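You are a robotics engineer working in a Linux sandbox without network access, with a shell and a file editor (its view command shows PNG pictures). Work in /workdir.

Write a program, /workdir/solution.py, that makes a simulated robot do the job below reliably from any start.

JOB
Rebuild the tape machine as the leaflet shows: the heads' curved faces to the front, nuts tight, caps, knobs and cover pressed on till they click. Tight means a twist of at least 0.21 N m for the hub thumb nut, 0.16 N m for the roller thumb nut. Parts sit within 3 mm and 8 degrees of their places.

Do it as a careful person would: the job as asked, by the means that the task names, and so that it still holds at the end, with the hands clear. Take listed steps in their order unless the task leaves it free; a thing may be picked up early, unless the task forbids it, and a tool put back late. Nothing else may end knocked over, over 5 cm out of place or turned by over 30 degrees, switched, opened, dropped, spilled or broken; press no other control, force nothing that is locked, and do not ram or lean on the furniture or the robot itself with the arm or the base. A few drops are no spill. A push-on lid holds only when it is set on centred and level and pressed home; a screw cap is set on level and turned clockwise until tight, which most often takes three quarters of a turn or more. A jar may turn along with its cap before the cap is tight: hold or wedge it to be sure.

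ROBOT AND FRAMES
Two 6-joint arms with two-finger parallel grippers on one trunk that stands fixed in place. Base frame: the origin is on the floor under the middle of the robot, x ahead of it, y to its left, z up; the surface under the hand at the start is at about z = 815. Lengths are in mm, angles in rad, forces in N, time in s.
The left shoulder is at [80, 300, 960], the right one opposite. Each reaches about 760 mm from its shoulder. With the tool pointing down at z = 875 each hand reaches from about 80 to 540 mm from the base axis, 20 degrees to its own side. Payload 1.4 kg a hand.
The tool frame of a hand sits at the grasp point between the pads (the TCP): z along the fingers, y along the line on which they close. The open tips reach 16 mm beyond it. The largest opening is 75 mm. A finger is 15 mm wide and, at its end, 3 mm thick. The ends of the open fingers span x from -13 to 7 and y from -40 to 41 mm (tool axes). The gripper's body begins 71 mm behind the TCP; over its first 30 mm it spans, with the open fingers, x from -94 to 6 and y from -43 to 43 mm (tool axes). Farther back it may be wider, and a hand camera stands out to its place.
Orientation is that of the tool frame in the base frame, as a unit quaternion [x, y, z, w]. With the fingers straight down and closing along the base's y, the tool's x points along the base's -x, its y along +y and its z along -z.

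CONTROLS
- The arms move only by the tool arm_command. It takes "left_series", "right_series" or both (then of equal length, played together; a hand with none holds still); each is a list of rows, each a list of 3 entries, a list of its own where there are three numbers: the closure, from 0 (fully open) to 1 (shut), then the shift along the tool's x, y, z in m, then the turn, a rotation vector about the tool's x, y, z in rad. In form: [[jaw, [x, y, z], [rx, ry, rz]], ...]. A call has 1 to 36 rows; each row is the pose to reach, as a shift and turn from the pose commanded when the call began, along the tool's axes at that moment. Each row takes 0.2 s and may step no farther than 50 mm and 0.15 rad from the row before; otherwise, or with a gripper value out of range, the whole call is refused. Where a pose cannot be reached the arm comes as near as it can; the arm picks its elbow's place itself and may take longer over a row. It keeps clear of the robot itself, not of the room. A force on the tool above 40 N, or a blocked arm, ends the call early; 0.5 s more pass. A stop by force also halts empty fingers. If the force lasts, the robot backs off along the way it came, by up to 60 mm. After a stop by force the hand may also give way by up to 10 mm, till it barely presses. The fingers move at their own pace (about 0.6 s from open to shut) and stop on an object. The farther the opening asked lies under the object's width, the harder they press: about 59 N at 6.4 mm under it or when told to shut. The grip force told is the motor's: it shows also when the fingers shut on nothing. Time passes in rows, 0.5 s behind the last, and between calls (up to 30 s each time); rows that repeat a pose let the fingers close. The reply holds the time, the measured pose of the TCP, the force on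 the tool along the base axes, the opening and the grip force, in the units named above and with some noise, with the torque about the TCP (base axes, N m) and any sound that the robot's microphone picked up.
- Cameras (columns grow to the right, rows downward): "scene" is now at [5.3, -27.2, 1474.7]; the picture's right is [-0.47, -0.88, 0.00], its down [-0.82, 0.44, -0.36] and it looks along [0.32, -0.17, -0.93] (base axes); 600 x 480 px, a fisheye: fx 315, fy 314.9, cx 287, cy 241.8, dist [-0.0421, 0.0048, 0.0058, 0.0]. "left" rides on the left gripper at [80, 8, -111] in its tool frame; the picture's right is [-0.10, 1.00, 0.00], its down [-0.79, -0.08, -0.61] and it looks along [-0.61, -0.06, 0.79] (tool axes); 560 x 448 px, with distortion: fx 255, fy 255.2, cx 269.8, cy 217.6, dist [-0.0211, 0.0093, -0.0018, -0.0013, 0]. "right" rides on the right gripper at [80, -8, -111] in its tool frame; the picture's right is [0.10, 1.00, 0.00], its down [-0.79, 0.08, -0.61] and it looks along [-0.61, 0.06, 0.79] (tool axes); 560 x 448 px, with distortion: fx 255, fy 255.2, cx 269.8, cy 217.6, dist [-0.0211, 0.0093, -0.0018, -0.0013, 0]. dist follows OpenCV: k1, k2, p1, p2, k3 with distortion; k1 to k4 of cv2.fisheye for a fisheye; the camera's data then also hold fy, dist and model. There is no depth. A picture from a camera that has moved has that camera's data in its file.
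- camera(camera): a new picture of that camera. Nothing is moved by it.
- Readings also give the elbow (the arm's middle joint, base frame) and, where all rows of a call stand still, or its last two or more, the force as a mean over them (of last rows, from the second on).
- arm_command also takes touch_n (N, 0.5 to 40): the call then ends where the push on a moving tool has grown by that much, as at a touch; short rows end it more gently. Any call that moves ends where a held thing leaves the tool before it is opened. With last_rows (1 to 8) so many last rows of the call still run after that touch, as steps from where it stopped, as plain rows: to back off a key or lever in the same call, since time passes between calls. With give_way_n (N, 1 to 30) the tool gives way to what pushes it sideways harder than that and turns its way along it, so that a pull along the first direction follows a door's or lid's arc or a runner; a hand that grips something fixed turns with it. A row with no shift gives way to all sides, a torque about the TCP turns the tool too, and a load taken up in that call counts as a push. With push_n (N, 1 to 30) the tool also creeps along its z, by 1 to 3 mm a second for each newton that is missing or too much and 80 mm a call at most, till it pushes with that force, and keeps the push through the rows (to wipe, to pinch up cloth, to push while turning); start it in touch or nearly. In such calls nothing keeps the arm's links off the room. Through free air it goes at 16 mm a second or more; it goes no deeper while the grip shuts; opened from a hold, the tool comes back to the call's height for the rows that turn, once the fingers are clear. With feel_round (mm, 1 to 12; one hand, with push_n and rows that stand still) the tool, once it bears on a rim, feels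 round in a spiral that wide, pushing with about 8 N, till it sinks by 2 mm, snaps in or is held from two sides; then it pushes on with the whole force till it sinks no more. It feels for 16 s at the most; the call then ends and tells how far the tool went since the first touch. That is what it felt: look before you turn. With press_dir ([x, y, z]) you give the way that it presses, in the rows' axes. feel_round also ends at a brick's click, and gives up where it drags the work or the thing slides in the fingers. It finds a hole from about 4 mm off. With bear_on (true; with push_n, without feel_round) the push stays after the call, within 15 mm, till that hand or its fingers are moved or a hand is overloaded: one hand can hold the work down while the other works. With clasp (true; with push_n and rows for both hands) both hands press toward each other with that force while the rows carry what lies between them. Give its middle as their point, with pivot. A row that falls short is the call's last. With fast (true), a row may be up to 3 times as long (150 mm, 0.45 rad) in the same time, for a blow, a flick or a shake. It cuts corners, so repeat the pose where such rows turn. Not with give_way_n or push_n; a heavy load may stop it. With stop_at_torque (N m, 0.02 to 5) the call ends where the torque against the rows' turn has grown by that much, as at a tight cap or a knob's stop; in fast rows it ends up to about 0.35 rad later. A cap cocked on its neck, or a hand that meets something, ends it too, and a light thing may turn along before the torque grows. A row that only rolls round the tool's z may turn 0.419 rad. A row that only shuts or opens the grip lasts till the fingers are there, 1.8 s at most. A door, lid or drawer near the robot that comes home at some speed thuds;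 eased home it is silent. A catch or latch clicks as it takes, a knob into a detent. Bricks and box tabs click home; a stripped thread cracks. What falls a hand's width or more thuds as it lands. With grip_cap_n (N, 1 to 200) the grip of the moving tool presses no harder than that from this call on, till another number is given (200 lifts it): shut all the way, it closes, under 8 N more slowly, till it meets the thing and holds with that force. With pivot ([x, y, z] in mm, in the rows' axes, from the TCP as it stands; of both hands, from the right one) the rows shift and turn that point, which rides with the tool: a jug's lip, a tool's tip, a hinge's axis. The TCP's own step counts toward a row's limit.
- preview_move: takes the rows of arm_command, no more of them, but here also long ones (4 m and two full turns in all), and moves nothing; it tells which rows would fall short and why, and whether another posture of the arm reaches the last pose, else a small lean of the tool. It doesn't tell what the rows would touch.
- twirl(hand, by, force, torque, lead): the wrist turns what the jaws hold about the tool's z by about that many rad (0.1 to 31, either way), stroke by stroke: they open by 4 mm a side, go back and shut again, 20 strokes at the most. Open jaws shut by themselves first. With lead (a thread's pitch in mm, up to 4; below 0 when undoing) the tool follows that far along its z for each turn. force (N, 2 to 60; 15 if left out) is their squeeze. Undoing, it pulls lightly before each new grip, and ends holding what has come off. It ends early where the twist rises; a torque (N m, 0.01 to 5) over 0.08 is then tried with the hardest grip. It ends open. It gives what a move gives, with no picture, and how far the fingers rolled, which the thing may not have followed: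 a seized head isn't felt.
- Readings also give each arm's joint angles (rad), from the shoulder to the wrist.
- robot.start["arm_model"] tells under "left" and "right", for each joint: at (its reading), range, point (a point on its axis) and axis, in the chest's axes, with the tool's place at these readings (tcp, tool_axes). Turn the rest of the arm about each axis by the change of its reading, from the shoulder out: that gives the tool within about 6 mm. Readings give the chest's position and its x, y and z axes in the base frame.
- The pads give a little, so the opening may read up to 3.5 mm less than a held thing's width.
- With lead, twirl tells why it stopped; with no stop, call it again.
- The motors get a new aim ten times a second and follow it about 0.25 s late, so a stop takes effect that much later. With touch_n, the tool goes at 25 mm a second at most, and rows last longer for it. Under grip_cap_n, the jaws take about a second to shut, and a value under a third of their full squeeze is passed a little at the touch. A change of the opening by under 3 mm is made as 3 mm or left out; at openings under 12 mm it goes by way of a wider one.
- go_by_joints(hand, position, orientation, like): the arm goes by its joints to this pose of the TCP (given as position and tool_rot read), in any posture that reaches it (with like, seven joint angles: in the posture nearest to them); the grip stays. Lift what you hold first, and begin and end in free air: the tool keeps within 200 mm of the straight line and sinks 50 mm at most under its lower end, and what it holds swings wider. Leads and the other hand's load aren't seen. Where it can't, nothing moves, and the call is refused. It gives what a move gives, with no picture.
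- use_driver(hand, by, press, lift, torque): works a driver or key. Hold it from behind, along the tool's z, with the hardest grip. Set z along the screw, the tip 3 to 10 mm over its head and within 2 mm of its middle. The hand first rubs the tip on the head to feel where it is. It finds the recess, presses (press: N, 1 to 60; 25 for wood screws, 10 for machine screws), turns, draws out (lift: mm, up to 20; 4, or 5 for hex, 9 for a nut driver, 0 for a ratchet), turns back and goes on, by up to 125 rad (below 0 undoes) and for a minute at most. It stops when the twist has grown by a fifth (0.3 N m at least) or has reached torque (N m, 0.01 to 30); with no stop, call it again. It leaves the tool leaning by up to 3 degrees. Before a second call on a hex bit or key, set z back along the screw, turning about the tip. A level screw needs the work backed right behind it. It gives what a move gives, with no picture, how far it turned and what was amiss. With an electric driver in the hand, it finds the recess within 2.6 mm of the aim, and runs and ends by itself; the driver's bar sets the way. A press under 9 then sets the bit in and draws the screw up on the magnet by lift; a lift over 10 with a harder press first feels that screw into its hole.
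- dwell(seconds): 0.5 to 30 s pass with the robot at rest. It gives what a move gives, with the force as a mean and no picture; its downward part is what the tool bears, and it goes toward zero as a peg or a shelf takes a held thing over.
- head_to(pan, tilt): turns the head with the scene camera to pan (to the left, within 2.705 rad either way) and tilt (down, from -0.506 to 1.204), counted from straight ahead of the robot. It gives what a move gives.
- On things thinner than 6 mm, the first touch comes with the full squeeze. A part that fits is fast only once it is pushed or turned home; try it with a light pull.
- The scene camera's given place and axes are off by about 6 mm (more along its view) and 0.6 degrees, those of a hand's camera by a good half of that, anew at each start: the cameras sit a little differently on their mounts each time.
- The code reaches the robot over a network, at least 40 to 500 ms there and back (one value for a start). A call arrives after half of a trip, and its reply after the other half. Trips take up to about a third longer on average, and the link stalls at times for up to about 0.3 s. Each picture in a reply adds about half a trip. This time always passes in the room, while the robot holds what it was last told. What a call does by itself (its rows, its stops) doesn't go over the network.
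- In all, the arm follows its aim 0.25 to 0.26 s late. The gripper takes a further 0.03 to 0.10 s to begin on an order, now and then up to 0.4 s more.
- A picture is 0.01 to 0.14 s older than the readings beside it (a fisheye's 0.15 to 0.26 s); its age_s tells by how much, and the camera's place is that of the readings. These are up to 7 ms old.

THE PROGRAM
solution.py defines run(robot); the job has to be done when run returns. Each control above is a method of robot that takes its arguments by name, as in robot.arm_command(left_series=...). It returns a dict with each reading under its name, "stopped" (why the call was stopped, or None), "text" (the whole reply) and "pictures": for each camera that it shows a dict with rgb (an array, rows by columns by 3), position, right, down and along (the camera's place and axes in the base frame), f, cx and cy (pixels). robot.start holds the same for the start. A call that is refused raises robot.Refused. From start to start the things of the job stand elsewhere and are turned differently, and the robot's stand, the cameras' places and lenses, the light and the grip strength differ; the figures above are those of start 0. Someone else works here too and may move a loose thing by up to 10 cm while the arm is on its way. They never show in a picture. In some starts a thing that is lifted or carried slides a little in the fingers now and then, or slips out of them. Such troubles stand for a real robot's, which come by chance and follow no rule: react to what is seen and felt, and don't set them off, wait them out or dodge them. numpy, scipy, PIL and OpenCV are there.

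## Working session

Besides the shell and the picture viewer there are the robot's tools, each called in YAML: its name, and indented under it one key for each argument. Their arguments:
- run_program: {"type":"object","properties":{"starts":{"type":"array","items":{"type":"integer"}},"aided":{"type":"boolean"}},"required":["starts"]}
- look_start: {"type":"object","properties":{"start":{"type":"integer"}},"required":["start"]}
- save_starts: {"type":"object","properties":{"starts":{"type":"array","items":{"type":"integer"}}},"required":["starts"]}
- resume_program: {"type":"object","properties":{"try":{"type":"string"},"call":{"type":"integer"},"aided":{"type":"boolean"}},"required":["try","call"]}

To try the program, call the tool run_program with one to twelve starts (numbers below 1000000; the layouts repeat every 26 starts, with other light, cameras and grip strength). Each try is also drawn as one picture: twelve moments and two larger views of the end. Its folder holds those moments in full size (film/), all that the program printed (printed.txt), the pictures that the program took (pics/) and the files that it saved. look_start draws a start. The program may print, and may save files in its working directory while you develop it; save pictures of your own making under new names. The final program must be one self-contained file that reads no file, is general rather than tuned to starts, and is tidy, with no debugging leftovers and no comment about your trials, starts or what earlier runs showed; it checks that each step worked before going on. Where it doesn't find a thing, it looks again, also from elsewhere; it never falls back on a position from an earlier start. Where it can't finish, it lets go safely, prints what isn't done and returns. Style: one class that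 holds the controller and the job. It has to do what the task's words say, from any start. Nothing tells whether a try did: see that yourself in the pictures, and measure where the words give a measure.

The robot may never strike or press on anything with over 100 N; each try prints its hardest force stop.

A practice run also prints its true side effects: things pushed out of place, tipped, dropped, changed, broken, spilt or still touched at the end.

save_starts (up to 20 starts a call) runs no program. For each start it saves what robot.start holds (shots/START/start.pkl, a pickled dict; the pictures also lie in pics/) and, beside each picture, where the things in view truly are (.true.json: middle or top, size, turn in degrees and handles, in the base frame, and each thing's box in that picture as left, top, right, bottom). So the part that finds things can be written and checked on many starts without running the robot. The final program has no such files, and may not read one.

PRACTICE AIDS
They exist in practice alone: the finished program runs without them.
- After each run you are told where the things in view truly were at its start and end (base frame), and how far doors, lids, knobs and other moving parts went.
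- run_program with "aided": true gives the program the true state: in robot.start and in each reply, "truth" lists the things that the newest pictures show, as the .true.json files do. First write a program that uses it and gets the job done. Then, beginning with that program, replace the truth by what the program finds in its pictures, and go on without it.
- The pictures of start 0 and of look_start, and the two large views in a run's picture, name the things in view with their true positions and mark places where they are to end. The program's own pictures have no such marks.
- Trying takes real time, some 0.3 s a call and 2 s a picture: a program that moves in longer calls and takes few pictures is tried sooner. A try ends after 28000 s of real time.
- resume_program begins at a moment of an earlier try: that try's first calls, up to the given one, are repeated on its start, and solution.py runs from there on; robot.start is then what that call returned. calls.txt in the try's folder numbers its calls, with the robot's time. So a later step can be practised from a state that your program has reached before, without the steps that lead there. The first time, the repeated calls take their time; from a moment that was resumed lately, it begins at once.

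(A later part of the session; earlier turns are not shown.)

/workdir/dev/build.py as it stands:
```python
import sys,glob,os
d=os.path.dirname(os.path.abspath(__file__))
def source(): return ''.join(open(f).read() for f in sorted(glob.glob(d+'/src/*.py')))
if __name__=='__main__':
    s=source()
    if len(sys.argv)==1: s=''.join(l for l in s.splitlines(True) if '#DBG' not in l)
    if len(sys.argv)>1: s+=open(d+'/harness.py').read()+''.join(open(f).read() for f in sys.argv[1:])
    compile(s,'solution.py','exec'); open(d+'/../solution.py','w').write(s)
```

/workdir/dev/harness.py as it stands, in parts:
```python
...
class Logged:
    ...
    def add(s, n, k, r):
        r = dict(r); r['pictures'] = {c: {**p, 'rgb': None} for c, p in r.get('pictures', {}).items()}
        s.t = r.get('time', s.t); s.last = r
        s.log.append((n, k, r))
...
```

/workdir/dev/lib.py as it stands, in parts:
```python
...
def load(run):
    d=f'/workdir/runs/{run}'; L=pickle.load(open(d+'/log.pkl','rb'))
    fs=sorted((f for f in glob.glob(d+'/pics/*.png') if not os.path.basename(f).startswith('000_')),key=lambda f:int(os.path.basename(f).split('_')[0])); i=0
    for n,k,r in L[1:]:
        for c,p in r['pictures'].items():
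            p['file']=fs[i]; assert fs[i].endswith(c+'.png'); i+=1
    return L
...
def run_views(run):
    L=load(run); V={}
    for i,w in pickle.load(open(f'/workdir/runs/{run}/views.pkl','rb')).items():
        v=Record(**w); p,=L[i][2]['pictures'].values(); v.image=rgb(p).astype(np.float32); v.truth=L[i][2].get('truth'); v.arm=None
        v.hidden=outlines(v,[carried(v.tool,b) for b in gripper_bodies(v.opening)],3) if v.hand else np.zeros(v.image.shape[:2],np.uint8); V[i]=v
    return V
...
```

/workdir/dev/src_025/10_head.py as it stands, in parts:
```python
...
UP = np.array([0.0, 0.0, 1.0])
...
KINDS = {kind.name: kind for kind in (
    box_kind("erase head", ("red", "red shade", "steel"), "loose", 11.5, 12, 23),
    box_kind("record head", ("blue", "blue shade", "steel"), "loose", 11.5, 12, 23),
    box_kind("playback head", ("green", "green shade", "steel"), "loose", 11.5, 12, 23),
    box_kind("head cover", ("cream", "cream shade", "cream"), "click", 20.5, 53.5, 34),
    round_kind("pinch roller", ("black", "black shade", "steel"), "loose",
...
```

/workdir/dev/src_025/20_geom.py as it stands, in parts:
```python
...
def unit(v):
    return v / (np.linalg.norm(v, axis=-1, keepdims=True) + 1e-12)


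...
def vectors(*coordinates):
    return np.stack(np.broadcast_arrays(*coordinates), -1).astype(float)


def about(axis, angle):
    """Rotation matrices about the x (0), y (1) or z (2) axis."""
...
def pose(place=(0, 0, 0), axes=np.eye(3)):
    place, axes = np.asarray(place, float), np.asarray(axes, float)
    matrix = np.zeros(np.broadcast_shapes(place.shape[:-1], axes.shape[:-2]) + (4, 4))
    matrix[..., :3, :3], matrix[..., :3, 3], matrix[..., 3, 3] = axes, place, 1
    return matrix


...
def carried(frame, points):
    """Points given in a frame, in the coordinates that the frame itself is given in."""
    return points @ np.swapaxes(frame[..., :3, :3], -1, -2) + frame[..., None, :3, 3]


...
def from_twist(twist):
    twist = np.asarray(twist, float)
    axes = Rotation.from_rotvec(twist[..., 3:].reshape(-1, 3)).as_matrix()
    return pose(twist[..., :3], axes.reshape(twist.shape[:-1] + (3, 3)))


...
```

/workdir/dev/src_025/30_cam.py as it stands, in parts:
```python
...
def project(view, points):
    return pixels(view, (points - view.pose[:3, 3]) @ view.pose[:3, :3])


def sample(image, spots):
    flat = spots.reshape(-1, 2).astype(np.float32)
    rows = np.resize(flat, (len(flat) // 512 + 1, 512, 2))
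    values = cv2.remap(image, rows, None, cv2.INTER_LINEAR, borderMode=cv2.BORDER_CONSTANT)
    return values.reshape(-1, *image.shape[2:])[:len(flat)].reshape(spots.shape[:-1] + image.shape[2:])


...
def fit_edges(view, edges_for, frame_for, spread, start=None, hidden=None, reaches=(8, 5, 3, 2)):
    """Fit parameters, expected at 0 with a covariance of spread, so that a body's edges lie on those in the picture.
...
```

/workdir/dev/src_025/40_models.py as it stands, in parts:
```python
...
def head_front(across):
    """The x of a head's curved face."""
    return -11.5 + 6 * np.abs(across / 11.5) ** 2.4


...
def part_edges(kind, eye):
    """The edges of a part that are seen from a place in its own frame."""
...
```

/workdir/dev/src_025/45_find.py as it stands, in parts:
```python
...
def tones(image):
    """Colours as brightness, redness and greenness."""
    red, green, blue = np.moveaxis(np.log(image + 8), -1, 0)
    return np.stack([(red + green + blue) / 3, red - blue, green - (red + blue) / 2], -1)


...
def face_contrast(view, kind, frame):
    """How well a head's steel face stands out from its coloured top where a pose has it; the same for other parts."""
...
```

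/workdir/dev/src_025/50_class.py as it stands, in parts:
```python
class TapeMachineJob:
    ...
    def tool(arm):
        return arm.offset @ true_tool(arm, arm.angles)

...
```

View /workdir/dev/m.png

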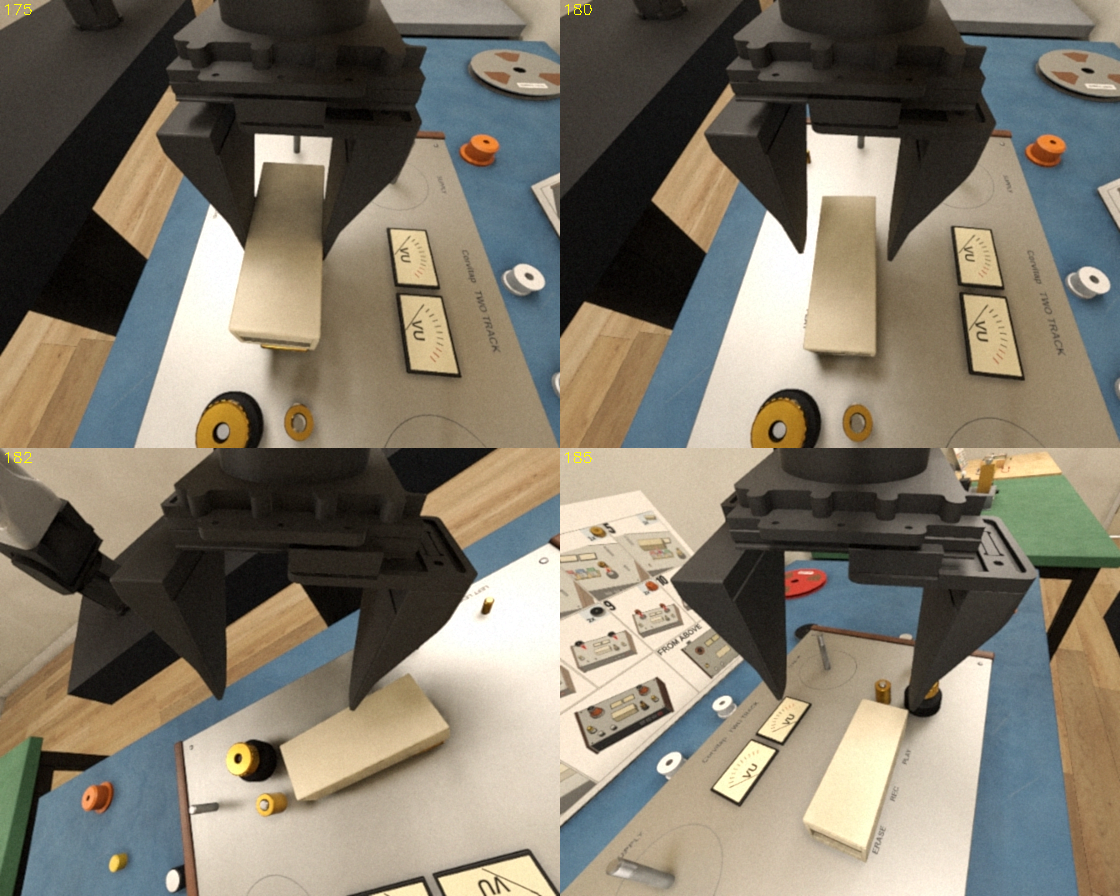

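```bash
cd /workdir/dev; cat > t62.py <<'E'
from lib import *
import sys
ac=np.array([-9.5,-5,0,5,9.5]); Z=np.array([[5.],[11],[18]])
def rows(p,n,c): p=p.reshape(-1,3); return np.column_stack([p,np.broadcast_to(n,p.shape),np.full(len(p),c)])
S=np.vstack([rows(vectors(-8,ac/2,23),UP,0),rows(vectors(head_front(ac),ac,Z),np.tile(unit(vectors(-1,ac/9,0)),(3,1)),0),
  rows(vectors(np.array([[-2.],[3],[8]]),ac*.8,23),UP,1),rows(vectors(11.5,ac*.8,Z),(1,0,0),1)]+[rows(vectors(np.array([-2.,3,8]),s*12,Z),(0,s,0),1) for s in(1,-1)])
AX={'erase head':(0.15,-1),'playback head':(0,1),'record head':(-0.6,0)}
def fc(v,kind,F):
    P=carried(F,S[:,:3]); w=np.maximum(((S[:,3:6]@F[:3,:3].T)*unit(v.pose[:3,3]-P)).sum(1)-.1,0)
    t=tones(sample(v.image,project(v,P)))[:,1:]@AX[kind.name]; c=S[:,6]
    return ((t*w*c).sum()/((w*c).sum()+1e-6)-(t*w*(1-c)).sum()/((w*(1-c)).sum()+1e-6))*min(1,(w*(1-c)).sum()/.3)
for n in map(int,sys.argv[1:]):
    V=run_views(f'025_start{n}'); seen=set(); out=[]
    for c,v in V.items():
        if v.load and v.load[0].endswith('head') and v.load[0] not in seen:
            seen.add(v.load[0]); k=KINDS[v.load[0]]; r=[]
            for t in range(4):
                F=v.tool@v.load[1]@pose(axes=about(2,t*np.pi/2)); ff=lambda x:F@from_twist(x)
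                f=fit_edges(v,lambda e:part_edges(k,e),ff,np.diag([1.5,1.5,1.5,.008,.008,.03])**2,None,0*v.hidden,(6,4,3,2,2))
                r.append(f'{f.share:.2f}/{face_contrast(v,k,ff(f.values)):.2f}/{fc(v,k,ff(f.values)):+.2f}')
            print(n,c,k.name[:3],*r)
E
OMP_NUM_THREADS=1 python3 t62.py 0 3 4 7 8 12 13 14 15 16 20 22; for n in 0 3 4 7 8 12 13 14 15 16 20 22; do awk '/^== /{p=($2=="head")} p&&/home|height|IN/' ../runs/025_start$n/out.txt | tr -s ' ' | sed 's/ IN.*landed/ landed/; s/\] \[.*//; s/felt.*\] / /' | tr '\n' ';' | cut -c1-220; echo; done
```

```text
0 42 era 0.90/0.15/+0.47 0.66/0.03/+0.32 0.53/0.09/-0.12 0.58/0.03/-0.39
0 58 rec 0.87/0.30/+0.50 0.57/0.24/+0.11 0.41/0.11/-0.18 0.47/0.23/-0.17
0 94 pla 0.89/0.30/+0.61 0.48/0.05/-0.09 0.35/0.01/-0.20 0.54/0.01/-0.03
3 36 era 0.75/0.30/+0.11 0.64/0.01/-0.03 0.63/0.30/+0.09 0.60/0.02/-0.02
3 68 rec 0.48/0.04/-0.08 0.56/0.02/+0.17 0.89/0.18/+0.41 0.57/0.01/-0.24
3 238 pla 0.88/0.15/+0.37 0.57/0.02/+0.27 0.50/0.06/-0.13 0.61/0.02/-0.30
4 37 era 0.82/0.30/+0.74 0.42/0.03/-0.17 0.58/0.21/-0.34 0.55/0.08/-0.05
4 56 rec 0.77/0.30/+0.48 0.65/0.14/-0.22 0.51/0.30/-0.15 0.53/0.11/-0.03
4 69 pla 0.76/0.30/+0.27 0.71/0.12/-0.07 0.46/0.13/-0.16 0.70/0.10/-0.00
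7 36 era 0.81/0.30/+0.55 0.55/0.09/-0.19 0.47/0.30/+0.02 0.50/0.12/-0.05
7 50 rec 0.78/0.30/+0.38 0.55/0.19/+0.17 0.37/0.10/-0.09 0.48/0.23/-0.19
7 65 pla 0.88/0.14/+0.38 0.58/0.00/-0.31 0.48/0.10/-0.15 0.64/0.02/+0.26
8 41 era 0.88/0.30/+0.76 0.66/0.04/-0.19 0.50/0.02/-0.25 0.60/0.02/-0.05
8 59 rec 0.93/0.30/+0.72 0.62/0.05/-0.11 0.46/0.01/-0.23 0.51/0.03/-0.02
8 73 pla 0.83/0.23/+0.19 0.47/0.03/-0.02 0.47/0.03/-0.17 0.55/0.05/+0.01
12 40 era 0.84/0.30/+0.59 0.58/0.30/+0.17 0.48/0.09/-0.19 0.51/0.30/-0.24
12 56 rec 0.85/0.30/+0.17 0.66/0.05/-0.06 0.55/0.06/-0.09 0.66/0.08/-0.01
12 73 pla 0.79/0.20/+0.35 0.49/0.05/+0.22 0.44/0.06/-0.11 0.52/0.10/-0.28
13 36 era 0.89/0.30/+0.51 0.48/0.02/-0.07 0.61/0.04/-0.15 0.51/0.19/-0.18
13 54 rec 0.83/0.30/+0.56 0.58/0.15/-0.11 0.43/0.05/-0.19 0.63/0.13/+0.01
13 67 pla 0.73/0.30/+0.39 0.52/0.04/-0.03 0.38/0.03/-0.13 0.48/0.08/-0.12
14 40 era 0.72/0.30/+0.74 0.50/0.12/-0.19 0.52/0.17/-0.32 0.66/0.06/-0.10
14 53 rec 0.82/0.24/+0.31 0.58/0.12/+0.15 0.49/0.14/-0.14 0.61/0.19/-0.19
14 67 pla 0.85/0.20/+0.32 0.62/0.07/+0.21 0.50/0.10/-0.15 0.54/0.10/-0.24
15 60 era 0.86/0.30/+0.66 0.57/0.07/-0.03 0.44/0.22/-0.18 0.66/0.06/-0.09
15 88 rec 0.85/0.30/+0.63 0.62/0.08/-0.13 0.44/0.03/-0.23 0.52/0.02/-0.04
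15 107 pla 0.88/0.21/+0.18 0.55/0.01/-0.03 0.56/0.02/-0.14 0.59/0.08/+0.02
16 42 era 0.89/0.30/+0.09 0.64/0.03/-0.01 0.62/0.02/-0.08 0.52/0.05/+0.01
16 60 rec 0.90/0.30/+0.33 0.58/0.26/+0.04 0.68/0.30/-0.17 0.66/0.30/-0.18
16 79 pla 0.68/0.30/+0.61 0.53/0.01/-0.12 0.63/0.04/-0.37 0.50/0.01/-0.05
20 42 era 0.66/0.30/+0.79 0.43/0.02/-0.22 0.44/0.08/-0.34 0.50/0.02/-0.15
20 60 rec 0.94/0.30/+0.61 0.49/0.05/+0.01 0.42/0.02/-0.23 0.63/0.05/-0.16
20 91 pla 0.80/0.30/+0.54 0.43/0.03/-0.01 0.41/0.04/-0.11 0.39/0.10/-0.24
22 40 era 0.88/0.30/+0.67 0.56/0.21/+0.02 0.39/0.07/-0.21 0.55/0.14/-0.11
22 69 rec 0.87/0.12/+0.30 0.59/0.06/+0.18 0.41/0.11/-0.11 0.53/0.14/-0.22
22 82 pla 0.83/0.13/+0.34 0.51/0.01/+0.26 0.46/0.07/-0.12 0.53/0.04/-0.31
 landed [-1.08 0.76 11.91] top -2.1; home [ 0. -0.42 1.11; height 193 True -0.1  0; height 200 True -0.2  0;


 landed [-1.86 -1.82 11.62] top -0.87; home [-0.23 2.25 0.79; height 164 True 0.2  0.0 89 100 ; height 174 True -0.7  -0.01 122 130 ;

 landed [ 0.34 1.49 13.97] top -1.1; home [0.16 0.8 1.23; height 161 True 0.7  -0.01 89 100 ; height 171 True 0.4  -0.01 118 129 ;

 landed [-0.18 0.03 10.44] top -1.72; home [0.74 1.52 1.02; height 174 True 0.5  -0.0 84 100 ; height 181 True -0.6  -0.0 122 133 ;

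 landed [-0.47 0.53 11.44] top -1.62; home [0.14 0.49 4.71; height 180 True 17.1  0.05 45 100 ; height 182 True 6.6  0.01 46 113 ; height 185 True 4.0  0.05 44 135 ;

 landed [-0.56 0.48 13.07] top -1.71; home [ 0.22 -2.69 1.74; height 211 True 0.2  -0.01 73 100 ; height 221 True -0.8  -0.01 105 110 ;

 landed [-0.1 0.36 10.18] top -2.13; home [-0.19 2.01 1.57; height 213 True 0.5  0.0 88 100 ; height 220 True -0.4  -0.0 118 128 ;

 landed [-0.36 0.8 15.2 ] top -0.63; home [-0.56 1.28 0.84; height 279 True 0.5  -0.0 84 100 ; height 290 True -0.7  -0.0 112 126 ;

 landed [ 0.55 2.65 12.96] top -1.66; home [0.42 1.4 1.57; height 210 True 0.6  -0.0 97 100 ; height 218 True -0.7  -0.0 112 114 ;

 landed [-0.36 2.52 11.64] top -3.08; home [0.64 0.59 1.3 ; height 225 True 0.2  0.0 97 100 ; height 232 True 0.9  -0.0 95 123 ;

 landed [-0.77 0. 8.62] top -1.51; home [0.5 0.34 1.39; height 195 True 0.6  0.0 84 100 ; height 205 True -0.7  -0.0 108 125 ;
```

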